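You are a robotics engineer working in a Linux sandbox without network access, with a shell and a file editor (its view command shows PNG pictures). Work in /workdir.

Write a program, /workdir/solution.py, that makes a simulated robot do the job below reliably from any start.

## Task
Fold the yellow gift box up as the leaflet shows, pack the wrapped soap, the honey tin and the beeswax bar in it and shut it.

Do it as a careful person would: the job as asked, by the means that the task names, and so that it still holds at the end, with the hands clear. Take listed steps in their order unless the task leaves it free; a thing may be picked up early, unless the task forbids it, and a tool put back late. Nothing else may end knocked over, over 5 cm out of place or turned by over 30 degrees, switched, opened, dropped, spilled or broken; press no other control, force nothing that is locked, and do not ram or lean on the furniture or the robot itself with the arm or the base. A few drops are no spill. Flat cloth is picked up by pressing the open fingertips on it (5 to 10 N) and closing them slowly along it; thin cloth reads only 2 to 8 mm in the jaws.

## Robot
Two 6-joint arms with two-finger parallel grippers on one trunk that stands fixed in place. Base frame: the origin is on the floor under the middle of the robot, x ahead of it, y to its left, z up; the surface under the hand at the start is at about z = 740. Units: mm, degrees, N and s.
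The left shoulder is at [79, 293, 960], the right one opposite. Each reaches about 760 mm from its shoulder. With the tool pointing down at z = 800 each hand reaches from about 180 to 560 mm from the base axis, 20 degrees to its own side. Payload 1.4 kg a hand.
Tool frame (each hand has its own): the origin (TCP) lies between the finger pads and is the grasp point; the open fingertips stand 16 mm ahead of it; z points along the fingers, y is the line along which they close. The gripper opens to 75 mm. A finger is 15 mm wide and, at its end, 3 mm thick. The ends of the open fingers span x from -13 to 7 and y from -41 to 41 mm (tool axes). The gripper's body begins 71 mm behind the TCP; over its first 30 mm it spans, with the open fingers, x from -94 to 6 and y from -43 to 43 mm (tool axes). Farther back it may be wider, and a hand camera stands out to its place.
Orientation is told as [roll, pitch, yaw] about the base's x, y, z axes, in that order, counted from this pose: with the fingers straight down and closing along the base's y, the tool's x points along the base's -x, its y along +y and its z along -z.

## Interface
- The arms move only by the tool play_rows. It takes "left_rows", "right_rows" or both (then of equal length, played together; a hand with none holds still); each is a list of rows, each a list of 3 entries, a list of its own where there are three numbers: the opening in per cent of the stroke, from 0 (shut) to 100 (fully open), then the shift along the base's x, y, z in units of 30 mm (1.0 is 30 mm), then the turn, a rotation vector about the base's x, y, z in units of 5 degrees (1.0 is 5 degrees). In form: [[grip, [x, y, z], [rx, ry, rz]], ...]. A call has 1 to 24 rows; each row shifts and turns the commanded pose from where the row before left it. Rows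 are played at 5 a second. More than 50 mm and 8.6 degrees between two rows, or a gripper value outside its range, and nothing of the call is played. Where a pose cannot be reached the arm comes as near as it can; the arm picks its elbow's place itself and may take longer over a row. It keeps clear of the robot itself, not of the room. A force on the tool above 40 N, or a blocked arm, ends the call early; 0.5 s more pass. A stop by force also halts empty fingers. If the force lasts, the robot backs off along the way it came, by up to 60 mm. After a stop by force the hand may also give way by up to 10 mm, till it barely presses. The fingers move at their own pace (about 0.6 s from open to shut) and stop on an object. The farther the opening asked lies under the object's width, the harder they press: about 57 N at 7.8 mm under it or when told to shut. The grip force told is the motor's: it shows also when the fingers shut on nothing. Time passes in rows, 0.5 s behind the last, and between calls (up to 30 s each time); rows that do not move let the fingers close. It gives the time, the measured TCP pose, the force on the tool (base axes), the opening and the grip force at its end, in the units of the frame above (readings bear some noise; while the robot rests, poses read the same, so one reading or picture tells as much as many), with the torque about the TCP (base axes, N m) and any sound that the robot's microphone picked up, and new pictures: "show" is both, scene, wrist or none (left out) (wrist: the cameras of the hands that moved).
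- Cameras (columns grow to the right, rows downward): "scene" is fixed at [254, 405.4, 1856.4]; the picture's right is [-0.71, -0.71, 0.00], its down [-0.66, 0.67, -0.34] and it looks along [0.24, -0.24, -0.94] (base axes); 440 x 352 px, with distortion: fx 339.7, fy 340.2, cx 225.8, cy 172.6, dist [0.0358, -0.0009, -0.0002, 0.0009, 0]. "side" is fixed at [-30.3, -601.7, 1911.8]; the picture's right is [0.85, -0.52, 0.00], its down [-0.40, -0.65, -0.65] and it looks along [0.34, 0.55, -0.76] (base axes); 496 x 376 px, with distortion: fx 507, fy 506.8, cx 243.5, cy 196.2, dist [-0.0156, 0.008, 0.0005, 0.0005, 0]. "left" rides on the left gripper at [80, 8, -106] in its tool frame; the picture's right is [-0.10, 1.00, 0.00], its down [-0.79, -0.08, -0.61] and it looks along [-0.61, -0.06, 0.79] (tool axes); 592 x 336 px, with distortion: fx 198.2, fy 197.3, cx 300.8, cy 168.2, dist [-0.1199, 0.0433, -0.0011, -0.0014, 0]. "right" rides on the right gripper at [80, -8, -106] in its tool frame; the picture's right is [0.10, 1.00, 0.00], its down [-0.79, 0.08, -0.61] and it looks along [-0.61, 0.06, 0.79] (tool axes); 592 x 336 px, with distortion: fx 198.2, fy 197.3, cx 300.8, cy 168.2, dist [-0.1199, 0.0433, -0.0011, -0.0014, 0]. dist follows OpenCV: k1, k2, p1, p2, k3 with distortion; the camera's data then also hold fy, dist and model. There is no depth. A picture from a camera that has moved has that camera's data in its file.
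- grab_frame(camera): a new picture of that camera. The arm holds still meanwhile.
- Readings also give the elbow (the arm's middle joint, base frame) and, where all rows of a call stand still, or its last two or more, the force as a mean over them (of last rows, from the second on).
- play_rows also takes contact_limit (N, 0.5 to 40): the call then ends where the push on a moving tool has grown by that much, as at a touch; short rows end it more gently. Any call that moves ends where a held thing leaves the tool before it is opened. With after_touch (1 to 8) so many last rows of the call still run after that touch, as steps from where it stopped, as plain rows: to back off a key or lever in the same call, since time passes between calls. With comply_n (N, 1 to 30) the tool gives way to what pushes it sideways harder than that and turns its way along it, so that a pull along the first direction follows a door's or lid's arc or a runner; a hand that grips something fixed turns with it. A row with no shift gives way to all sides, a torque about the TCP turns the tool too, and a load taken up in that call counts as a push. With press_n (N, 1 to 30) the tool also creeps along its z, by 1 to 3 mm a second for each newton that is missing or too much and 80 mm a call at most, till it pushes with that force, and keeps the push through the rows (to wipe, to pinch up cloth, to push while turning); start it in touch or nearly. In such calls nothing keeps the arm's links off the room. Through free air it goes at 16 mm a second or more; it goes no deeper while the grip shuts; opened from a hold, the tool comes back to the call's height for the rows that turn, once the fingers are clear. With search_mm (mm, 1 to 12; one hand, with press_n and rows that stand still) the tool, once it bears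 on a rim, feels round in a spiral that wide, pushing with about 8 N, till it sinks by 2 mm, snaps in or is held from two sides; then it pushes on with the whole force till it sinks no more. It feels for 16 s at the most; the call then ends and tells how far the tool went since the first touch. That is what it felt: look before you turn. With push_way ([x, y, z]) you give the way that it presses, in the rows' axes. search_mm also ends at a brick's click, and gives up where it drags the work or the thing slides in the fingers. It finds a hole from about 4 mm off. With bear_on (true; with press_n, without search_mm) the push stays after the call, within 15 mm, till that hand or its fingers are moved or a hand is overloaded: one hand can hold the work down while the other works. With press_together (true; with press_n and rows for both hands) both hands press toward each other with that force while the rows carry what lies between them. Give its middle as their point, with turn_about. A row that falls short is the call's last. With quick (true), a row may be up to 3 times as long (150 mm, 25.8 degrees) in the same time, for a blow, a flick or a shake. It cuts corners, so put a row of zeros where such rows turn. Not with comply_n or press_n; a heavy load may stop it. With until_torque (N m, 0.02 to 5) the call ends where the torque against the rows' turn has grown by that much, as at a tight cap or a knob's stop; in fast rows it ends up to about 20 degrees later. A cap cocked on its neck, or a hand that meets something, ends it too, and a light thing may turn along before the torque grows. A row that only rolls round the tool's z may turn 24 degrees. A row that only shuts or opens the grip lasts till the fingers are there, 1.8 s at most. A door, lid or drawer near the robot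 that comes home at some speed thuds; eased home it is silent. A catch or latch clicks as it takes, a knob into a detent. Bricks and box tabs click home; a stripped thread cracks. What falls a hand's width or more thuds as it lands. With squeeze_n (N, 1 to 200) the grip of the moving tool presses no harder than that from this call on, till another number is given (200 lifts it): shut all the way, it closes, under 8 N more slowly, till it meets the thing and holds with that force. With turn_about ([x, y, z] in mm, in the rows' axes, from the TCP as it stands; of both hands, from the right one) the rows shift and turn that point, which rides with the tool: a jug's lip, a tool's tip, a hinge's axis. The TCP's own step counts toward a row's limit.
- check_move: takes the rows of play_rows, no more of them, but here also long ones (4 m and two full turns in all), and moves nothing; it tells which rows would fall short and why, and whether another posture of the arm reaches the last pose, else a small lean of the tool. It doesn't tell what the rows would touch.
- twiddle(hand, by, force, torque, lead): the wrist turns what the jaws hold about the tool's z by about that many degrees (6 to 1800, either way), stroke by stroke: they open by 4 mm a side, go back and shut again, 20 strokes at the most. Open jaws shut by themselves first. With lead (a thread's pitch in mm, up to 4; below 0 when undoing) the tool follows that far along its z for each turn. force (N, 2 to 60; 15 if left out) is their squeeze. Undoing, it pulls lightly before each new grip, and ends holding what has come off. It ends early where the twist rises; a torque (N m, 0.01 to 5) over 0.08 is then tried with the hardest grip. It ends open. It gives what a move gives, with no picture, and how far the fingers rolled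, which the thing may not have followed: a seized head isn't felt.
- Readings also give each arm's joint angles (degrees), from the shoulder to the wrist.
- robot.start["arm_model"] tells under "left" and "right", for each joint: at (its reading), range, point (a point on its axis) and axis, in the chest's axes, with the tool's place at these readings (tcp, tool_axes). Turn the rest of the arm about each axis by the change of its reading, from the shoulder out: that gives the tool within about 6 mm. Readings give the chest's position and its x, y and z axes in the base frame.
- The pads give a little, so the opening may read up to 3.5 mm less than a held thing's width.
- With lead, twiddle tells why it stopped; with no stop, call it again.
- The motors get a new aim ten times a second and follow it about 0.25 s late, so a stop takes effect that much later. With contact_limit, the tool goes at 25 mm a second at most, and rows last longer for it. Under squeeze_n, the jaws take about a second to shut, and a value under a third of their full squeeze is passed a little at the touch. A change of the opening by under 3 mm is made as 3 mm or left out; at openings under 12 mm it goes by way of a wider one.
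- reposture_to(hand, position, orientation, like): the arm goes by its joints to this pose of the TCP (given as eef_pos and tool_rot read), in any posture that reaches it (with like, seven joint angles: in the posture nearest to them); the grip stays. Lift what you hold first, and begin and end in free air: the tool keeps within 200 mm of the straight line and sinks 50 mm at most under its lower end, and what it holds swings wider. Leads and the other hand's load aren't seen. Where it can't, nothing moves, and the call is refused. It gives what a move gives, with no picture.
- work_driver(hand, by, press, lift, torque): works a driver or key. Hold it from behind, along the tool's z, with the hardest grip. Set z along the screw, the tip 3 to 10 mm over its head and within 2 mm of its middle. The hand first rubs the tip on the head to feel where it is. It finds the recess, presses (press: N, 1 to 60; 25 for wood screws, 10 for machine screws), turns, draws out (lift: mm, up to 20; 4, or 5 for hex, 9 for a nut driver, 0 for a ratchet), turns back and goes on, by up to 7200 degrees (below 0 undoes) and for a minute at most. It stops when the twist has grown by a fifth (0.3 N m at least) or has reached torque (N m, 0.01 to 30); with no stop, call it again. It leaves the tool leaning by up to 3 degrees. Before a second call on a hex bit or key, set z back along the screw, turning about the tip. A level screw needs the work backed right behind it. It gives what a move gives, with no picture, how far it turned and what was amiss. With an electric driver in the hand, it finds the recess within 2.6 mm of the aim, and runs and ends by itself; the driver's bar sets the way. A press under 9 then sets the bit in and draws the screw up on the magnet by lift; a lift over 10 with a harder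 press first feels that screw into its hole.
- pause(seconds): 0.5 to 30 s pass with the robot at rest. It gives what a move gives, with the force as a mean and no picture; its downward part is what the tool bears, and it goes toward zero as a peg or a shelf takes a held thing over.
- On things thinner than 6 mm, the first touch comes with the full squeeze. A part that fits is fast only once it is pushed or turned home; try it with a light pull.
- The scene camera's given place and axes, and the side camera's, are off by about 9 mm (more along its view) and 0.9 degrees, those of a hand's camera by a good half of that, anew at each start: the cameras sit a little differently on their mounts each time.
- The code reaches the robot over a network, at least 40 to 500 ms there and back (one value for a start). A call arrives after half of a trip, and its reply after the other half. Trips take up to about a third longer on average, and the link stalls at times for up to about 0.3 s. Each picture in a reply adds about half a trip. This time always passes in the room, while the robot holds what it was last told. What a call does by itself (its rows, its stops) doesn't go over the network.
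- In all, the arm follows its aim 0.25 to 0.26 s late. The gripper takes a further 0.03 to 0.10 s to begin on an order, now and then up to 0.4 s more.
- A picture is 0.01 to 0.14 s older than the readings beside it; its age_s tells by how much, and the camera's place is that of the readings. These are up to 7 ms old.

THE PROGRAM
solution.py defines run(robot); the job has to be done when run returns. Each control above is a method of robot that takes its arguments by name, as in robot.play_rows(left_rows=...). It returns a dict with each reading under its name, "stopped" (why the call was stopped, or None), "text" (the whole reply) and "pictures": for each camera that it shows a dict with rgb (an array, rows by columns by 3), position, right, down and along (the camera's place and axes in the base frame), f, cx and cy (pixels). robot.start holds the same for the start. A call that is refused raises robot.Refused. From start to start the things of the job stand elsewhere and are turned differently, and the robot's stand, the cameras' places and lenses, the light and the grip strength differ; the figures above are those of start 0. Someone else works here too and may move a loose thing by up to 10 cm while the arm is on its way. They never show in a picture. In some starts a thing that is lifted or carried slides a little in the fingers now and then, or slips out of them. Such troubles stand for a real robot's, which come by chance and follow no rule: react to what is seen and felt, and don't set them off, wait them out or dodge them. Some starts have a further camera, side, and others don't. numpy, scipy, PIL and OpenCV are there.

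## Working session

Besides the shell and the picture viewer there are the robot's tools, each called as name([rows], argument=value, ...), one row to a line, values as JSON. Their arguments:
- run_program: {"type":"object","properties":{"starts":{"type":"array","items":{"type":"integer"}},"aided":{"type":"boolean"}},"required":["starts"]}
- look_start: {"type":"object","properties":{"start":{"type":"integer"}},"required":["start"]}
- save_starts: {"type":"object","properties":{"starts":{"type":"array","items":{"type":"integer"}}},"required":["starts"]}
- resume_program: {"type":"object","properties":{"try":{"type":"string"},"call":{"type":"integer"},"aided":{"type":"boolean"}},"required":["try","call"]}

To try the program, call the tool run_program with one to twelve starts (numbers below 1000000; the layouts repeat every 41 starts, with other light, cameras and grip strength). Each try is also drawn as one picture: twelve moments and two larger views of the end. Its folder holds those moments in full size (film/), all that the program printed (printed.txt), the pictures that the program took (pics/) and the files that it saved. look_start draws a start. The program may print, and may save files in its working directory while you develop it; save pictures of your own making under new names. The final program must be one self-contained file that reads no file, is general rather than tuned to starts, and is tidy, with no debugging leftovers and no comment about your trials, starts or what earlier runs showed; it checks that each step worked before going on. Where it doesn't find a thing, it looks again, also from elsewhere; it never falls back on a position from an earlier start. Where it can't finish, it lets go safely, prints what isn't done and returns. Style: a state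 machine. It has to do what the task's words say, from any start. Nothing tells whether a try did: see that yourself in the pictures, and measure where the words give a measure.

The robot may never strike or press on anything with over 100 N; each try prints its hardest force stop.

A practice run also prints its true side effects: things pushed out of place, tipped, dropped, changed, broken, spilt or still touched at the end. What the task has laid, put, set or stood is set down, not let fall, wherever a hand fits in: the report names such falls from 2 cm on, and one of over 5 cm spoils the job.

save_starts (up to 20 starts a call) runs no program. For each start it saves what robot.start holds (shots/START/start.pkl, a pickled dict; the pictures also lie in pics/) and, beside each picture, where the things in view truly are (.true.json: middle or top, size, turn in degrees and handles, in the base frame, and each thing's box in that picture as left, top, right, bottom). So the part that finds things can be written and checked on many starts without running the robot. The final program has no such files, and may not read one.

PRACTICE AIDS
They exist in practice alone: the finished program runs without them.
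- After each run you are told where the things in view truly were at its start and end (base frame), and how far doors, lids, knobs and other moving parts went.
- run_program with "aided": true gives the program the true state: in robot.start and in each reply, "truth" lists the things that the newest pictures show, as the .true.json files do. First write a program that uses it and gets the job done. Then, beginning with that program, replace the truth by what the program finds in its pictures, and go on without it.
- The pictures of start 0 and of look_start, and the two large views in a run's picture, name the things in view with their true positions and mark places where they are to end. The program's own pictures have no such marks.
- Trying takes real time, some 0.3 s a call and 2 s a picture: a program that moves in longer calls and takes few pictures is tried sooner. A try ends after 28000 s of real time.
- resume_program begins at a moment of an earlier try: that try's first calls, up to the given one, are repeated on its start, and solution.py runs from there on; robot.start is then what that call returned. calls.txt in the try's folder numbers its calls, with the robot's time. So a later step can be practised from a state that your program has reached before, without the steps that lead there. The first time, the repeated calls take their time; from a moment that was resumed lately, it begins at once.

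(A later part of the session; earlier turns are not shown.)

```bash
cd /workdir && cat src/d_ops.py
```

```text
# ---------------------------------------------------------------------------------- the folds
# Each path is written for the left hand and the left side of the box, in the box's frame. It
# begins in free air, and ends there unless it is a hold. Card springs back, so each fold is
# bent well beyond its angle and kept there for some seconds.

ON_CARD, ON_TWO_CARDS = (0.8, 5), (4, 14)
UPRIGHT = 89


def mirrored_folds(folds, side):
    """The folds as the left hand would meet them if it did the job of this side."""
    if side == LEFT:
        return folds
    swap = {"left": "right", "right": "left"}
    return {" ".join(swap.get(word, word) for word in name.split()): angle for name, angle in folds.items()}


def sided(operation, side, folds, *arguments):
    return operation(mirrored_folds(folds, side), *arguments).on(side)


def pinch_pose(folds, panel, x, y, heading, camera):
    """Point and tool axes for a pinch on a panel, the fingers pointing along the flat blank's heading."""
    axes, shift = panel_frame(folds, panel)
    fingers, closing = vec(cos(heading), sin(heading), 0), camera * Z
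    return axes @ vec(x, y, 0) + shift, axes @ np.c_[np.cross(closing, fingers), closing, fingers]


def pinch(point, axes, gap, distance, squeeze, expect):
    path = Path.start(point - distance * axes[:, 2], axes, gap)
    return path.to(point, trim=3).to(gap=0, squeeze=squeeze, expect=expect)


def press(folds, x, y, axes, force, gap=0):
    point = vec(x, y, CARD)
    path = Path.start(point - 70 * axes[:, 2], axes, gap)
    return path.to(point + 8 * Z).to(point, dwell=0.2).to(force=-force * Z)


# How one hand presses the blank down, and where along the front wall the other one pushes meanwhile.
FRONT_PRESSES = [((33, y, leaning(heading, lean), 16), along)
                 for y, heading, lean, along in ((25, -85, 45, 35), (70, -85, 45, -20), (75, -65, 54, -20))]
BACK_PRESS = (0, 140, slanted(20, -16, 58), 18)


def grip_flat(folds, yaw):
    return press(folds, 0, 0, leaning(0, 0, yaw), 15, gap=STROKE)


def grip_front(folds, y, heading, camera):
    return pinch(*pinch_pose({"front": UPRIGHT}, "front", -93.5, y, heading, camera), 36, 85, 40, ON_CARD)


def grip_wall(folds, lean):
    axes, point = leaning(0, lean), vec(-5, 85, 58 if lean > 45 else 48)
    path = Path.start(point - 70 * axes[:, 2] + 10 * Z, axes, 34)
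    return path.to(point + 8 * Z).to(point, trim=3).to(gap=0, squeeze=40, expect=ON_TWO_CARDS)


def release(goal, distance=85):
    """The way out of a hold."""
    path = Path([goal.then(force=0 * Z, relax=True)])
    if goal.squeeze < FULL_SQUEEZE:
        path.to(gap=32, squeeze=FULL_SQUEEZE)
    return path.back(distance)


def crease_front(folds, peak, anchor, y, force=20):
    """One fingertip stands on the crease, the other takes the free edge and rolls it up."""
    axes, middle = rot(-2.2 * Y) @ leaning(0, 0, -90 * anchor), vec(-94, y, CARD / 2)
    tip = vec(0, 35.5 * anchor, 16)
    foot = middle + axes @ (tip - TIP)
    path = Path.start(middle + 70 * Z, axes, STROKE).to(middle + 8 * Z, trim=1.2)
    path.to(middle, dwell=0.2).to(force=-force * Z, dwell=0.2)
    path.to(foot, tip=tip, dwell=0.2).to(gap=57, squeeze=8, dwell=1.2)
    for angle in (0.8, 1.6, 2.4):
        path.to(axes=rot(angle * Y) @ axes, stage="ease", dwell=0.8)
    path.to(axes=rot(6 * Y) @ axes, stage="roll", stride=7)
    path.to(axes=rot(peak * Y) @ axes, stride=14, dwell=3, expect=(60, 72))
    path.to(gap=STROKE, squeeze=FULL_SQUEEZE, force=0 * Z, stride=22, stage="leave")
    return path.to(foot + vec(0, 0, 25), rot((peak - 6) * Y) @ axes).to(foot + vec(0, 0, 85), rot(10 * Y) @ axes)


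def raise_front(folds, slant, yaw, y):
    """The shut fingers lift the front wall's edge and push the wall right over."""
    def behind(angle):
        radius = np.interp(angle, (110, 135), (62, 65))
        return vec(-WALL_X - radius * cos(angle) - 5 * sin(angle), y, 2 + radius * sin(angle) - 3 * cos(angle))

    def push(angle, force):
        axes = slanted(np.clip((110 - angle) / 2.4, 0, slant), -15, yaw)
        return dict(point=behind(angle), axes=axes, force=force * vec(sin(angle), 0, cos(angle)))

    angle = folds["front"]
    height, edge = max(5, RIM * sin(angle) - 9), -WALL_X - RIM * cos(angle)
    path = Path.start((edge - 20, y, height + 70), push(0, 0)["axes"], 0).to((edge - 16, y, height), trim=1.2)
    if angle < 35:
        path.to((edge + 7, y, height), force=0.8 * X, stride=12, dwell=0.4)
        path.to((edge + 11, y, height + 10), force=X + Z).to((-105, y, max(30, height + 16)))
    for step, force in ((50, 1.3), (65, 1.6), (80, 1.8), (95, 2), (110, 2.2), (125, 2.5), (135, 3)):
        if step > angle:
            path.to(**push(step, force), stride=14)
    # The wall yields slowly, and a hard push at once would squeeze the blank out from under the fingers.
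    for step, force, dwell in ((139, 6, 0.8), (142, 8.5, 1), (145, 10.5, 1), (147, 12.5, 1), (149, 14.5, 6)):
        path.to(behind(step), force=force * vec(sin(step + 9), 0, cos(step + 9)), stage="over", dwell=dwell)
    for step in (135, 115, 100, 80):
        path.to(behind(step), force=0 * Z, stride=20, relax=True)
    return path.to((-100, y, 110))


def tilted(move, angle):
    """A move on the blank when that is tipped so that its left side rises."""
    return move.turned(angle * X, vec(0, -WALL_Y, 0))


def fork(flat, bent, angle):
    """Slips the open jaws over a flap of the tipped blank and shuts them."""
    goal = tilted(Path.start(flat[0], bent[1], 50)[0], angle)
    way = rot(angle * X) @ flat[1][:, 2]
    path = Path.start(goal.point - 70 * way - 40 * goal.axes[:, 2] + 25 * Z, goal.axes, 50)
    path.to(goal.point - 70 * way).to(goal.point, dwell=0.2)
    return path.to(rot(angle * X) @ (bent[0] + WALL_Y * Y) - WALL_Y * Y, gap=0, squeeze=50, dwell=1, expect=ON_CARD)


BACK_TILTS, FLAP_TILTS = (14, 9, 4, 0), (12, 10, 5, 0)


def raise_back(folds):
    """Takes the lid by its wing and swings it over with the back wall."""
    def wing(back, bend):
        shape = {"back": back, "left wing": bend, "lid": -max(0, back - 100)}
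        return pinch_pose(shape, "left wing", 172, 92, -105, -1)

    start = min(folds["back"], 14)
    path = fork(wing(start, 0), wing(start, 12), BACK_TILTS[0])
    for back, bend, tilt in zip((4, 9, 14), (15, 18, 20), BACK_TILTS[1:]):
        path.append(tilted(path[-1].then(*wing(max(back, start), bend), stage="lower"), tilt))
    for back, bend, force in ((30, 12, 0.7), (50, 4, 1.2), (70, 0, 1.6), (90, 0, 2), (105, 0, 2.3),
                              (120, 0, 2.8), (135, 0, 3.3)):
        path.to(*wing(back, bend), force=force * vec(-sin(back), 0, cos(back)), stage="bend",
                dwell=6 * (back == 135))
    for back in (120, 105, 90, 74):
        path.to(*wing(back, 0), force=0 * Z)
    return path.to(gap=34, squeeze=FULL_SQUEEZE).back(80)


def fold_ear(folds, wall):
    """The shut fingers push an ear round."""
    name, sign = f"left {wall} ear", 1 if wall == "back" else -1
    lean, first, last = (56, 8, 40) if wall == "back" else (45, 5, 15)

    def axes(angle):
        return rot(np.interp(angle, (30, 105), (first, last)) * Z) @ rot(-lean * X) @ DOWN

    def behind(angle, distance=7):
        return on_panel({**folds, name: angle}, name, sign * 77.5, 121, -distance)

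    start = min(folds[name], 45)
    path = Path.start(behind(start, 25) - 60 * axes(0)[:, 2], axes(0), 0).to(behind(start, 25), trim=2.5)
    for angle in range(15 * math.floor(start / 15 + 0.5), 136, 15):
        path.to(behind(angle), axes(angle), force=panel_normal({**folds, name: angle}, name) * (0.4 + max(angle, 0) / 100))
    path.to(trim=1.5, dwell=3).to(behind(110), force=0 * Z, relax=True).to(behind(85))
    return path.to(behind(80) - 70 * axes(135)[:, 2])


def crease_flap(folds):
    """Bends a side flap up, so that it stays high enough for a finger to get under it."""
    def flap(outer, top):
        return pinch_pose({"left outer": outer, "left top": top, "left inner": top}, "left inner", 5, 200, -65, -1)

    start = float(np.clip(folds["left outer"], 0, 14))
    path = fork(flap(start, 0), flap(max(start, 4), 5), FLAP_TILTS[0])
    for outer, top, tilt in zip((15, 30, 45), (6, 5, 3), FLAP_TILTS[1:]):
        path.append(tilted(path[-1].then(*flap(outer, top), stage="lower"), tilt))
    path.to(*flap(60, 0), stage="bend").to(*flap(72, 0), trim=2.5, dwell=3.5)
    path.to(*flap(55, 0), relax=True).to(*flap(40, 0))
    return path.to(gap=34, squeeze=FULL_SQUEEZE).back(70)


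def hold_back_ear(folds):
    """Holds the box by a back ear; the second stage stands the back wall upright by it."""
    def ear(back, angle):
        return pinch_pose({"back": back, "left back ear": angle}, "left back ear", 97.5, 113, 220, -1)

    path = pinch(*ear(folds["back"], np.clip(folds["left back ear"], 60, 90)), 41, 80, 60, ON_CARD)
    path.to(*ear(max(68, min(folds["back"], 75)), UPRIGHT), force=-6 * Z)
    for back, force in ((75, 7), (82, 8), (UPRIGHT, 10)):
        path.to(*ear(back, UPRIGHT), force=-force * Z, stage="upright", stride=12)
    return path.to(force=-14 * Z)


def roll_wall(folds, height=17):
    """One finger rolls the flap up and over; both clamp the wall at this height and stroke its tab home."""
    x, gap = 5, 62
    finger = vec(0, -gap / 2 - 2, 16)

    def axes(lean):
        return rot(-lean * X) @ leaning(0, 32)

    def push(outer, top, lean):
        shape = {"left outer": outer, "left top": top, "left inner": top}
        return dict(point=on_panel(shape, "left inner", x, 216, -4), axes=axes(lean),
                    force=panel_normal(shape, "left inner"))

    if folds["left top"] < 25:
        path = Path.start((x - 30, 290, 100), axes(45), 7.5).to((x, 255, 25), dwell=0.2).to((x, 195, 25))
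        path.to(push(42, 0, 45)["point"]).to(push(48, 2, 42)["point"], axes(42), gap=gap, tip=finger, dwell=0.4)
        path.to(**push(60, 4, 35)).to(**push(80, 8, 15))
        for outer, top, lean in ((87, 18, 5), (88, 28, 0), (88, 37, 0), (88, 46, 0)):
            path.to(**push(outer, top, lean), stage="roll", dwell=0.4 * (top == 46))
    else:
        # A flap that is curled already is stood up by the outer finger, with the inner one above it.
        path = Path.start((x - 30, 190, 140), axes(45), gap, finger).to((x, 150, 84)).to((x, 56, 86), stride=14)
        path.to((x, 45, 76), axes(20), stage="roll", dwell=0.4)
    path.to((x, 92 - gap / 2, 55), axes(0), tip=TIP, force=-Z, stride=22, dwell=0.6)
    path.to((x, 92 - gap / 2, 35), dwell=0.4).to((x, 72, 28), gap=40, force=0 * Z, dwell=0.4)
    path.to((x, 79, height), gap=26, stage="clamp", dwell=0.4).to((x, 85, height), gap=0, dwell=1)
    path.to(squeeze=10, stage="stroke", dwell=0.4).to(squeeze=3, dwell=0.4).to(force=-15 * Z, dwell=0.4)
    path.to(force=-20 * Z, stage="harder", dwell=0.6)
    path.to(force=0 * Z, stage="hold").to(gap=22, squeeze=FULL_SQUEEZE).to((0, 85, 45))
    return path.to(gap=0, squeeze=40, expect=ON_TWO_CARDS).to(force=-6 * Z)


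def leave_wall(folds):
    """The way off a rolled wall that has not latched and springs open."""
    path = Path.start((5, 79, 28), leaning(0, 32), 26)
    return path.to((5, 62, 35), gap=70, dwell=0.4).back(110)


def crease_tuck(folds):
    """Pinches the tuck flap from the side and bends it far over while the lid leans back."""
    def tuck(lid, angle):
        return pinch_pose({**folds, "lid": lid, "tuck": angle}, "tuck", 248, 52, -105, -1)

    path = pinch(*tuck(folds["lid"], folds["tuck"]), 52, 75, 40, ON_CARD)
    for lid, angle in ((-15, 50), (-25, 90), (-38, 120), (-52, 146)):
        if angle > folds["tuck"]:
            path.to(*tuck(lid, angle), trim=3, dwell=4.5 * (angle == 146))
    path.to(*tuck(-30, 115), relax=True).to(*tuck(-10, 92)).to(*tuck(5, 86), dwell=2).to(*tuck(-8, 86))
    return path.to(gap=30, squeeze=FULL_SQUEEZE).back(70)


def fold_wing(folds):
    """One finger pushes a wing round; then the jaws clamp it against the lid."""
    def at(y, inward):
        return on_panel(folds, "lid", 165, y, inward)

    axes, gap, radius = pinch_pose(folds, "lid", 165, 0, -110, -1)[1], 56, 46
    path = Path.start(at(180, -25) + 15 * Z, axes, gap, vec(0, -gap / 2 - 2, 16)).to(at(77 + radius, -22), trim=2.5)
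    for angle, lead in ((10, 3), (30, 7), (52, 8), (75, 7), (100, 4), (122, 2)):
        path.to(at(77 + radius * cos(angle), lead + radius * sin(angle)), trim=3)
    path.to(at(42, 13), tip=TIP, gap=32, relax=True, dwell=0.4).to(at(38, 7), gap=14, stride=8, dwell=4)
    return path.to(at(42, 16), gap=50, stride=22, dwell=0.4).to(at(110, 16)).to(at(180, 0))


def shut_lid(folds):
    """The jaws span the ridge of lid and tuck, steer the tuck into the box and press the lid home."""
    back, tip = 91, vec(7, 0, 16)

    def astride(lid, tuck):
        shape = {"back": back, "lid": lid, "tuck": tuck}
        rear, fore = on_panel(shape, "lid", 189, 30, -1.5), on_panel(shape, "tuck", 259, 30, -1.5)
        across = (rear - fore) / norm(rear - fore)
        fingers = cos(65) * vec(across[2], 0, -across[0]) - sin(65) * Y
        return (rear + fore) / 2, np.c_[np.cross(across, fingers), across, fingers], norm(rear - fore)

    lid = folds["back"] + folds["lid"] - back
    point, axes, _ = astride(lid, folds["tuck"])
    path = Path.start(point - 80 * axes[:, 2], axes, STROKE, tip).to(point, trim=2.5)
    for lead, tuck in ((3, 100), (6, 112), (10, 122)):
        point, axes, gap = astride(lid + lead, tuck)
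        path.to(point, axes, gap=gap, force=-2 * Z, dwell=0.4)
    for angle in (15, 35, 50, 60, 70):
        if angle > lid + 10:
            force = (1 + angle / 50) * panel_normal({"back": UPRIGHT, "lid": angle}, "lid") - 1.5 * Z
            path.to(*astride(angle, 122)[:2], force=force, trim=3, stage="shut")
    anchor = path[-1].point + path[-1].axes[:, 1] * gap / 2
    path.to(anchor, tip=tip + gap / 2 * Y)
    path.to(axes=astride(45, 122)[1], tip=tip + 20 * Y, gap=40, force=-4 * Z, dwell=0.4)
    path.to(axes=astride(28, 122)[1], tip=tip + 35 * Y, gap=70, dwell=0.4)
    for angle in (80, 90):
        path.to(on_panel({"back": back, "lid": angle}, "lid", 192, 25, -1.5), force=(45 - angle) / 6 * Z, trim=3)
    path.to(force=-11 * Z, dwell=3).to(force=0 * Z, relax=True)
    return path.to(path[-1].point + 80 * Z)


def press_lid(folds):
    """Presses a lid home that is nearly shut."""
    def on_lid(angle):
        return on_panel({"back": 90, "lid": angle}, "lid", 200, 0, -1.5)

    path = Path.start(on_lid(folds["lid"]) + 60 * Z, leaning(0, 20), 0).to(on_lid(folds["lid"]), dwell=0.2)
    path.to(on_lid(90), force=-6 * Z, stride=10).to(force=-12 * Z, dwell=3).to(force=0 * Z)
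    return path.to(on_lid(90) + 80 * Z)


# A grasp is the fingers' lean along a good's length, and their offset from its middle.
PACKING_GRASP = (30, 0)
FETCHING_GRASPS = [(lean, 0) for lean in (15, 0, -15, 30, -30, 40, 46, 52)] + [(46, -20), (52, -20)]


def good_pose(underside, grasp):
    """Point and axes of the fingertips on a good whose length lies along x."""
    lean, offset = grasp
    return underside + vec(14 * sin(lean) / cos(lean) + offset, 0, 3.5 + 7 * abs(sin(lean))), leaning(0, lean)


def pick_good(good, support, grasp):
    """In the good's frame: from above it, down to the grip and up again."""
    point, axes = good_pose(support * Z, grasp)
    holding = (good.width - 7, good.width + 4)
    path = Path.start(point + 60 * Z, axes, min(good.width + 32, STROKE)).to(point + 24 * Z, trim=1.5)
    path.to(point, within=9).to(gap=0, squeeze=28, expect=holding)
    return path.to(point + 70 * Z, expect=holding)


def set_good(good, underside, grasp, height):
    """From this height down to where the good rests, and up again without it."""
    point, axes = good_pose(underside, grasp)
    above = vec(point[0] - 8, point[1], height)
    path = Path([Path.start(above, axes, 0)[0].then(squeeze=28)])
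    path.to(point + 22 * Z, trim=1.5, expect=(good.width - 7, good.width + 4), within=8)
    path.to(point, force=-Z, stride=12, dwell=0.2, within=26)
    path.to(gap=good.width + 9, squeeze=FULL_SQUEEZE, stage="leave").to(point + 10 * Z, force=0 * Z)
    return path.to(above, stride=22)


def pull_good(good, support, lean, spin, distance):
    """In a frame that faces away from the arm: the shut fingers draw a good nearer by its top."""
    axes, top = leaning(0, lean) @ rot(spin * Z), vec(-8, 0, support + good.height + 3)
    path = Path.start(top + vec(-20, 0, 50), axes, 0).to(top + 10 * Z, trim=2).to(top, force=-4 * Z, dwell=0.4)
    path.to(top - distance * X, force=-4 * Z - 2 * X, stride=10, dwell=0.4).to(force=0 * Z)
    return path.to(top + vec(-distance, 0, 50), stride=22)
```

```bash
cd /workdir && sed -n 1,470p src/e_job.py
```

```text
# -------------------------------------------------------------------------- the state machine

class State(enum.Enum):
    SURVEY = "finding the blank"
    CALIBRATE = "measuring the arms against the blank"
    CREASE_FRONT = "creasing the front wall"
    RAISE_FRONT = "raising the front wall"
    RAISE_BACK = "raising the back wall"
    FOLD_EARS = "folding the ears in"
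    CREASE_FLAP = "bending a side flap up"
    ROLL_WALL = "rolling a side wall in"
    PACK = "packing"
    CREASE_TUCK = "folding the tuck flap"
    FOLD_WING = "folding a wing"
    SHUT_LID = "shutting the lid"
    PRESS_LID = "pressing the lid home"
    FINISH = "taking the hands away"
    DONE = "done"


GRIPS = {"flat": (grip_flat, [(0,), (-45,), (45,)]),
         "front": (grip_front, [(45, 0, -1), (50, -30, 1)]),
         "wall": (grip_wall, [(52,)])}
PARKED = {LEFT: vec(45, -10, 100, 80, 0, 0), RIGHT: vec(-25, -10, 100, 80, 0, 0)}
LATCHED = {"outer": 90, "top": 81, "inner": 99, "front ear": 89.5, "back ear": 89.5}
CURLED = {"outer": 48, "top": 56, "inner": 49, "front ear": 85, "back ear": 85}
CLAMP_HEIGHTS = (17, 28, 14, 28, 20)
PACKING_ORDER, PACK_HEIGHT = (WAX, SOAP, TIN), 115
LOOKOUTS = [(480, -280), (620, -130), (440, -20), (340, -200), (600, -420)]
CREASE_PEAKS = (52, 43, 34)
PUSHING_YAWS = (70, -100, 90, -120)
MOST_TRIES = 5
AMPLE = 12


def rest_after(peak):
    """The angle to which a crease springs back."""
    return 0.68 * peak - 12


def slants_for(angle):
    """The slants at which the fingers get under a front wall that stands so far up."""
    return (25, 16, 7)[:1 + (angle > 13) + (angle > 19)]


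def bends_back(fold):
    """Whether anything but the table keeps a fold from going below zero."""
    return fold.endswith(("ear", "wing", "lid", "tuck"))


class Job:
    def __init__(self, robot):
        self.belief = Belief()
        self.rig, self.planner = Rig(robot, self.belief), Planner(self.belief)
        self.first_views = [View(name, picture, robot.start) for name, picture in robot.start["pictures"].items()]
        self.views = []
        self.holds = {LEFT: None, RIGHT: None}      # the kind of hold that each hand has on the box
        self.engaged = set()                        # the hands that are not in free air
        self.load = None                            # the carrying hand, and how to put its good back
        self.spots = {}                             # where each good was last seen
        self.board = None
        self.pushes, self.last_way = 0, None        # how often the front wall has been pushed over, and how
        self.flat_ears = {name for name in FOLDS if name.endswith("ear")}
        self.surveyed = self.creased = self.finished = False
        self.calibrated, self.rolled, self.latched, self.packed = set(), set(), set(), set()
        self.tries = collections.Counter()

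    # ------------------------------------------------------------------------- transitions

    def run(self):
        state, subject = self.next_state()
        while state is not State.DONE:
            self.tries[state, subject] += 1
            if self.tries[state, subject] > MOST_TRIES:
                return self.give_up(state, subject)
            try:
                getattr(self, state.name.lower())(*[subject] * (subject is not None))
            except Shifted:
                self.tries[state, subject] -= 0.5
            except Trouble as trouble:
                print(f"Trouble in {state.value}: {trouble}")
                self.recover()
            state, subject = self.next_state()
        print("The box is folded, packed and shut.")

    def next_state(self):
        """The first step that the box, as last seen, still needs."""
        folds = self.belief.folds
        if not self.surveyed:
            return State.SURVEY, None
        for side in set(HAND) - self.calibrated:
            return State.CALIBRATE, side
        if folds["back"] < 40:
            if folds["front"] < 4 or not self.creased:
                return State.CREASE_FRONT, None
            if folds["front"] < (87 if self.pushes < 2 else 78):
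                return State.RAISE_FRONT, None
            return State.RAISE_BACK, None
        loose = [side for side in (RIGHT, LEFT) if side not in self.latched]
        for side in loose:
            if side not in self.rolled and self.open_ears(side):
                return State.FOLD_EARS, side
            if side not in self.rolled and folds[SIDE[side] + "outer"] < 17:
                return State.CREASE_FLAP, side
        for side in loose:
            return State.ROLL_WALL, side
        for good in PACKING_ORDER:
            if good not in self.packed:
                return State.PACK, good
        if folds["lid"] < 55:
            if folds["tuck"] < 62:
                return State.CREASE_TUCK, None
            for side in (RIGHT, LEFT):
                if folds[SIDE[side] + "wing"] < 82:
                    return State.FOLD_WING, side
            return State.SHUT_LID, None
        if folds["lid"] < 86:
            return State.PRESS_LID, None
        return (State.DONE if self.finished else State.FINISH), None

    def open_ears(self, side):
        return [wall for wall in ("front", "back") if self.belief.folds[f"{SIDE[side]}{wall} ear"] < 52]

    def recover(self):
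        """Lets go of everything, takes the hands away and measures the whole box again."""
        for step in (self.put_back, self.back_out, self.park, self.look_again):
            try:
                step()
            except (Trouble, Shifted) as trouble:
                print(f"Trouble in recovering: {trouble}")

    def give_up(self, state, subject):
        self.recover()
        subject = f" ({HAND.get(subject) or subject.name})" if subject else ""
        unpacked = ", ".join(good.name for good in GOODS if good not in self.packed) or "none"
        print(f"Not done: {state.value}{subject} keeps failing. Side walls latched: {len(self.latched)} of 2. "
              f"Goods not packed: {unpacked}. Lid at {self.belief.folds['lid']:.0f} of 90 degrees.")

    # ---------------------------------------------------------------------------- looking

    def look(self, sides=(), check=()):
        """Measures the box, above all the folds to check. Raises Shifted if it has been moved."""
        names = self.rig.fixed_cameras[:2 if check else 1] + [HAND[side] for side in sides]
        self.views = [self.rig.view(name) for name in names]
        belief, before = self.belief, self.belief.place
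        mean, cov = belief.mean.copy(), belief.cov.copy()
        for turn, distance in ((0, 0), (24, 100), (60, 260)):
            if distance:
                belief.locate(self.views[0], turn, distance)
                belief.fit(self.views)
            for name in check:
                belief.sweep(self.views, name, np.arange(-42 if bends_back(name) else 0, 125, 6), 300)
            if belief.fit(self.views):
                break
            belief.mean, belief.cov = mean.copy(), cov.copy()
        else:
            belief.loosen("place", (10, 10, 4))
            raise Trouble("the box does not look as expected")
        if not check and norm((belief.place - before) * (1, 1, 3)) > 22:
            raise Shifted("the box has been moved")

    def expect(self, sigma=6, **angles):
        """Notes what a step should have made of the folds, and that it may have moved the box."""
        for name in self.free_folds():
            self.belief.loosen(name, 3.5 if abs(self.belief[name][0]) > 10 else 1)
        for name, angle in angles.items():
            self.belief.reset(name, angle, sigma)
        self.belief.loosen("place", (3, 3, 1.5))

    def free_folds(self):
        fast = {SIDE[side] + name for side in self.latched for name in LATCHED}
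        fast |= {SIDE[side] + name for side in self.rolled for name in CURLED if name != "outer"}
        fast |= {"front", "back"} if self.latched else set()
        return [name for name in FOLDS if name not in fast | self.flat_ears and "top" not in name]

    def look_again(self):
        if not self.surveyed or len(self.calibrated) < 2:
            return
        self.belief.loosen("place", (10, 10, 5))
        self.look([LEFT, RIGHT], self.free_folds())

    def note_goods(self, views, goods=GOODS):
        """Notes where these views show the goods that lie outside the box."""
        card = placed(self.belief.place, np.vstack(panel_points(self.belief.folds, "cloud")))
        found = {}
        for good in goods:
            spots = [(misfit + bool(view.side), place) for view in views
                     for misfit, place in spot_good(good, view, self.belief.camera(view), TABLE + BOARD_SIZE[2])
                     if self.planner.clearance(placed(place, Z[None]), skip=("board", *GOODS)) > 25
                     and norm(card[card[:, 2] < TABLE + 30, :2] - place[:2]).min() > 15
                     and all(norm(place[:2] - other[:2]) > 30 for other in found.values())]
            if spots:
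                found[good] = min(spots, key=lambda spot: spot[0])[1]
        for good, place in found.items():
            self.note_spot(good, place)
        return found

    def note_spot(self, good, place):
        self.spots[good] = place
        self.planner.set_solid(good, block(place, good.length, good.width, BOARD_SIZE[2] + good.height))

    def forget(self, good):
        del self.planner.solids[good]
        return self.spots.pop(good)

    def note_room(self, views):
        """Notes the leaflet, the goods, their board, and how near the table surely reaches."""
        for view in views:
            corners = None if view.side else spot_leaflet(view, self.belief.camera(view))
            if corners is not None:
                self.planner.set_solid("leaflet", corners)
                break
        self.note_goods(views)
        known = [np.vstack(self.belief.rims())]
        self.board = spot_board(views[0], self.belief.camera(views[0]), list(self.spots.values()))
        if self.board is not None:
            known.append(block(self.board, *BOARD_SIZE))
            self.planner.set_solid("board", known[-1])
        self.planner.table_edge = np.vstack(known)[:, 0].min() - 20

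    # ----------------------------------------------------------------------------- moving

    def follow(self, side, path, place=None):
        self.rig.follow({side: path}, self.belief.place if place is None else place)

    def arm_spheres(self, side, q=None):
        q = self.rig.joints(side) if q is None else q
        return self.belief.true_posture(side, q).spheres(self.rig.arms[side].gap)

    def travel(self, side, q, gap=None):
        arm = self.rig.arms[side]
        gap = arm.gap if gap is None else gap
        load = 45 if self.load else 0
        width = self.rig.gap(side) if self.load else (gap + arm.gap) / 2
        self.rig.swing(side, self.planner.route(side, arm.aim, q, width, self.arm_spheres(-side), load), gap)

    def make_way(self, side, obstacles):
        """Draws a free arm back until it is well clear of these sets of spheres."""
        for share in (0, 0.35, 0.7, 1):
            q = self.rig.arms[side].aim
            q = q + share * (PARKED[side] - q)
            if self.holds[side] or min(apart(self.arm_spheres(side, q), s) for s in obstacles) > 55:
                break
        if share:
            self.travel(side, q)

    def go_to(self, side, path, place):
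        """Brings a hand to the beginning of a path and the other one out of the way."""
        self.let_go(side)
        self.make_way(-side, [self.planner.spheres(side, move, place) for move in path])
        self.travel(side, joints_at(self.belief, side, path[0], place), path[0].gap)

    def begin(self, side, operation, *arguments):
        """Goes to where an operation begins, looks from there and returns its path as then seen."""
        self.go_to(side, sided(operation, side, self.belief.folds, *arguments), self.belief.place)
        self.look([side])
        self.engaged.add(side)
        return sided(operation, side, self.belief.folds, *arguments)

    def end(self, side, *also, **angles):
        """After an operation: measures the folds that it should have made or may have changed."""
        self.engaged.discard(side)
        self.expect(**angles)
        self.look([side], [*angles, *also])

    def hold(self, side, kind, operation, *arguments):
        path = self.begin(side, operation, *arguments)
        self.follow(side, path.stage("start"))
        self.holds[side] = kind
        self.belief.loosen("place", (1.5, 1.5, 0.7))
        return path

    def held(self, side):
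        return self.rig.goal(side, self.belief.place)

    def let_go(self, side):
        if self.holds[side]:
            self.holds[side] = None
            self.follow(side, release(self.held(side)))
            self.engaged.discard(side)
            self.belief.loosen("place", (2, 2, 1))

    def park(self):
        for side in sorted(HAND, key=lambda side: -self.rig.readings[HAND[side] + "_eef_pos"][2]):
            self.let_go(side)
            self.travel(side, PARKED[side])

    def back_out(self):
        """Withdraws the hands from wherever a step has left them, one that holds the box last."""
        for side in sorted(self.engaged, key=lambda side: bool(self.holds[side])):
            try:
                self.withdraw(side)
            except Trouble as trouble:
                print(f"Trouble in withdrawing: {trouble}")
                self.rig.swing(side, [lifted(self.rig.joints(side), 70)], self.rig.arms[side].gap)
            self.holds[side] = None
            self.engaged.discard(side)
        for side in HAND:
            self.rig.resync(side)

    def withdraw(self, side):
        gap = self.rig.gap(side)
        pinching = self.rig.arms[side].gap < gap - 0.8 or self.holds[side] in ("front", "wall", "ear")
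        self.rig.swing(side, [self.rig.joints(side)], min(gap + 24 * pinching, STROKE))
        start = self.rig.arms[side].goal.then(squeeze=FULL_SQUEEZE)
        ends = [start.then(start.point - length * start.axes[:, 2] + rise * Z)
                for length, rise in ((100, 10), (60, 50), (20, 80))]
        end = max(ends, key=lambda move: min(self.planner.leeway(side, move, ON_TABLE), 3))
        self.follow(side, [start, end], ON_TABLE)

    def put_back(self):
        load, self.load = self.load, None
        if load and self.rig.gap(load[0]) > 10:
            side, path, place = load
            if side in self.engaged:
                start = self.rig.measured(side)
                self.follow(side, [start.then(vec(*start.point[:2], PACK_HEIGHT))], ON_TABLE)
            self.travel(side, joints_at(self.belief, side, path[0], place))
            self.follow(side, path, place)

    def carry(self, side, legs):
        """Slides the box, which this hand holds, through these places."""
        grip, start = self.held(side), self.belief.place
        way = np.vstack([np.linspace(a, b, 4)[1:] for a, b in zip([start, *legs], legs)])
        card = np.vstack(panel_points(self.belief.folds, "rim"))
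        self.make_way(-side, [self.planner.spheres(side, grip, place) for place in way]
                      + [(placed(place, card), np.full(len(card), -25)) for place in way])

        def at(place, lift, force):
            axes, origin = table_frame(place)
            return grip.then(grip.point + lift * Z, stride=16).moved(axes, origin - TABLE * Z).then(force=force)

        if self.holds[side] == "flat":
            # The fingertips only both bear on the card, and turn it, while they do not pull it.
            path = Path()
            for place, before in zip(way[2::3], [start, *legs]):
                pull = vec(*(place - before)[:2], 0)
                path += [at(vec(*before[:2], place[2]), 0, grip.force).then(dwell=0.4),
                         at(place, 0, grip.force + 7 * pull / (norm(pull) + 1)).then(dwell=0.4),
                         at(place, 0, grip.force).then(dwell=0.2)]
        else:
            path = Path(at(place, 1, 0 * Z) for place in way)
            path.append(at(way[-1], 0, grip.force[2] * Z).then(trim=2.5, expect=(0.8, 14)))
        self.belief.mean[self.belief.slots["place"]] = legs[-1]
        self.belief.loosen("place", (3, 3, 1.5))
        self.follow(side, path, ON_TABLE)

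    def plan_station(self, side, kind, tasks, shapes, places):
        """(score, side, grip's arguments, places on the way) for each way this hand can bring the box."""
        operation, options = GRIPS[kind]
        if self.holds[side] == kind:
            grips = [(None, self.held(side))]
        else:
            paths = [(option, sided(operation, side, self.belief.folds, *option)) for option in options]
            grips = [(option, path[-1]) for option, path in paths
                     if self.planner.comfort_here([Task(side, path)], footing=FOOTING * 0.3) > 0]
        plans = []
        for option, grip in grips:
            exit_ = Task(side, release(grip)[-1:])
            score, legs = self.planner.station(side, grip, [exit_, *tasks(grip)], shapes, places, kind == "flat")
            if legs is not None:
                plans.append((score, side, option, legs))
        return plans

    def station(self, holders, kind, tasks, shapes=(), liked=()):
        """Has one of the holders take the box and slide it to where `tasks(side, grip)` have room."""
        shapes = [self.belief.folds] + [{**self.belief.folds, **shape} for shape in shapes]
        for relayed, (attempt, places) in itertools.product((False, True), enumerate([*liked, PLACES, FINE_PLACES])):
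            if relayed and not attempt:
                self.relay(holders, kind)
            plans = [plan for side in holders
                     for plan in self.plan_station(side, kind, functools.partial(tasks, side), shapes, places)]
            if plans:
                _, side, option, legs = max(plans, key=lambda plan: plan[0] + 2 * (plan[1] == holders[0]))
                self.bring(side, kind, option, legs)
                return side
        raise Trouble("there is no place with room for this step")

    def relay(self, holders, kind):
        """Has the other hand slide the box to where a holder can take it."""
        operation, options = GRIPS[kind]
        plans = []
        for side, option in itertools.product(holders, options):
            task = Task(side, sided(operation, side, self.belief.folds, *option))
            plans += self.plan_station(-side, kind, lambda grip: [task], [self.belief.folds], PLACES)
        if plans:
            _, side, option, legs = max(plans, key=lambda plan: plan[0])
            self.bring(side, kind, option, legs)

    def bring(self, side, kind, option, legs):
        if option is not None:
            self.let_go(-side)
            self.hold(side, kind, GRIPS[kind][0], *option)
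            if kind == "front":
                self.belief.reset("front", UPRIGHT - 1, 2)
        if legs:
            self.let_go(-side)
            self.carry(side, legs)

    def bear_down(self, side, force):
        self.follow(side, [self.held(side).then(force=-force * Z)])

    # ------------------------------------------------------------------------- the states

    def survey(self):
        aside = vec(15 * (self.tries[State.SURVEY, None] - 1), 0, 0, 0, 0, 0)
        for side, arm in self.rig.arms.items():
            self.rig.swing(side, [lifted(arm.aim, 50), PARKED[side] + side * aside], STROKE)
        fixed = [self.rig.view(name) for name in self.rig.fixed_cameras]
        for view in fixed:
            self.belief.reset("place", (420, 150, 0), (300, 300, 90))
            self.belief.locate(view, 88, 300)
            if self.belief.fit([view]):
                break
        else:
            raise Trouble("the blank is not to be seen")
        self.note_room(fixed)
        self.surveyed = True

    def calibrate(self, side):
        """Photographs the flat blank from several postures, which tells the arm's errors."""
        shots = []
        for q, gap in zip(self.viewpoints(side), itertools.cycle((STROKE, 35, 10))):
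            self.travel(side, q, gap)
            shots.append([self.rig.view("scene"), self.rig.view(HAND[side])])
        self.travel(side, PARKED[side])
        hand_views = [view for view in self.first_views if view.side == side] + [shot[1] for shot in shots]
        self.belief.fit_mount(side, hand_views)
        matches = 0
        for self.views in shots:
            if not self.belief.fit(self.views[:1]):
                self.belief.locate(self.views[0], 48, 160)
            matches += self.belief.fit(self.views)
        if matches < len(shots) - 2:
            raise Trouble(f"the {HAND[side]} camera does not see the blank well")
        self.calibrated.add(side)
        if len(self.calibrated) == 2:
            self.views = [self.rig.view(name) for name in self.rig.fixed_cameras]
            self.belief.fit(self.views)
            self.note_room(self.views + [view for view in self.first_views if view.side == RIGHT])

    def viewpoints(self, side, count=6):
        """Unlike postures from which a hand's camera sees the blank, in a short order."""
        centre = vec(*self.belief.place[:2], TABLE)
        bearing = atan2(*(centre - shoulder_of(side))[1::-1])
        q = self.planner.random.uniform(np.r_[bearing - 35, LOWEST[1:] + 8], np.r_[bearing + 35, HIGHEST[1:] - 8], (40000, 6))
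        arm = Posture(side, q)
        eye, sight = arm.tcp + arm.axes @ EYE, arm.axes @ SIGHT
        distance = norm(centre - eye)
        good = ((dot(centre - eye, sight) > 0.9 * distance) & (eye[:, 2] - TABLE > 0.55 * distance) & (distance > 200)
                & (arm.axes[:, 2, 2] < -0.6) & (arm.tcp[:, 2] > TABLE + 60))
        q, distance = q[good], distance[good]
        spheres = Posture(side, q).spheres(STROKE)
        room = np.min([self.planner.clearance(*spheres), apart(spheres, self.arm_spheres(-side)) - 30,
                       (spheres[0][..., 2] - spheres[1]).min(-1) - TABLE, 6 * leeway(side, q)], 0)
        candidates = q[room > 45][np.argsort(distance[room > 45])[:max(30, (distance[room > 45] < 310).sum())]]
        if len(candidates) < count:
            raise Trouble("there is no room to look at the blank")
        chosen = [candidates[norm(candidates - self.rig.arms[side].aim).argmin()]]
        while len(chosen) < count:
            distances = norm((candidates[:, None] - chosen) * (2, 1, 1, 1, 1, 0.6)).min(1)
            chosen.append(candidates[np.argsort(distances)[int(0.85 * len(distances))]])
        orders = ([chosen[0], *rest] for rest in itertools.permutations(chosen[1:]))
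        return min(orders, key=lambda order: np.abs(np.diff([*order, PARKED[side]], axis=0)).max(1).sum())

    def first_with_room(self, ways, footing=FOOTING):
        """Of (way, tasks) in the order of liking, the first with ample room here, or the best, or None."""
        best = (-np.inf, None)
```

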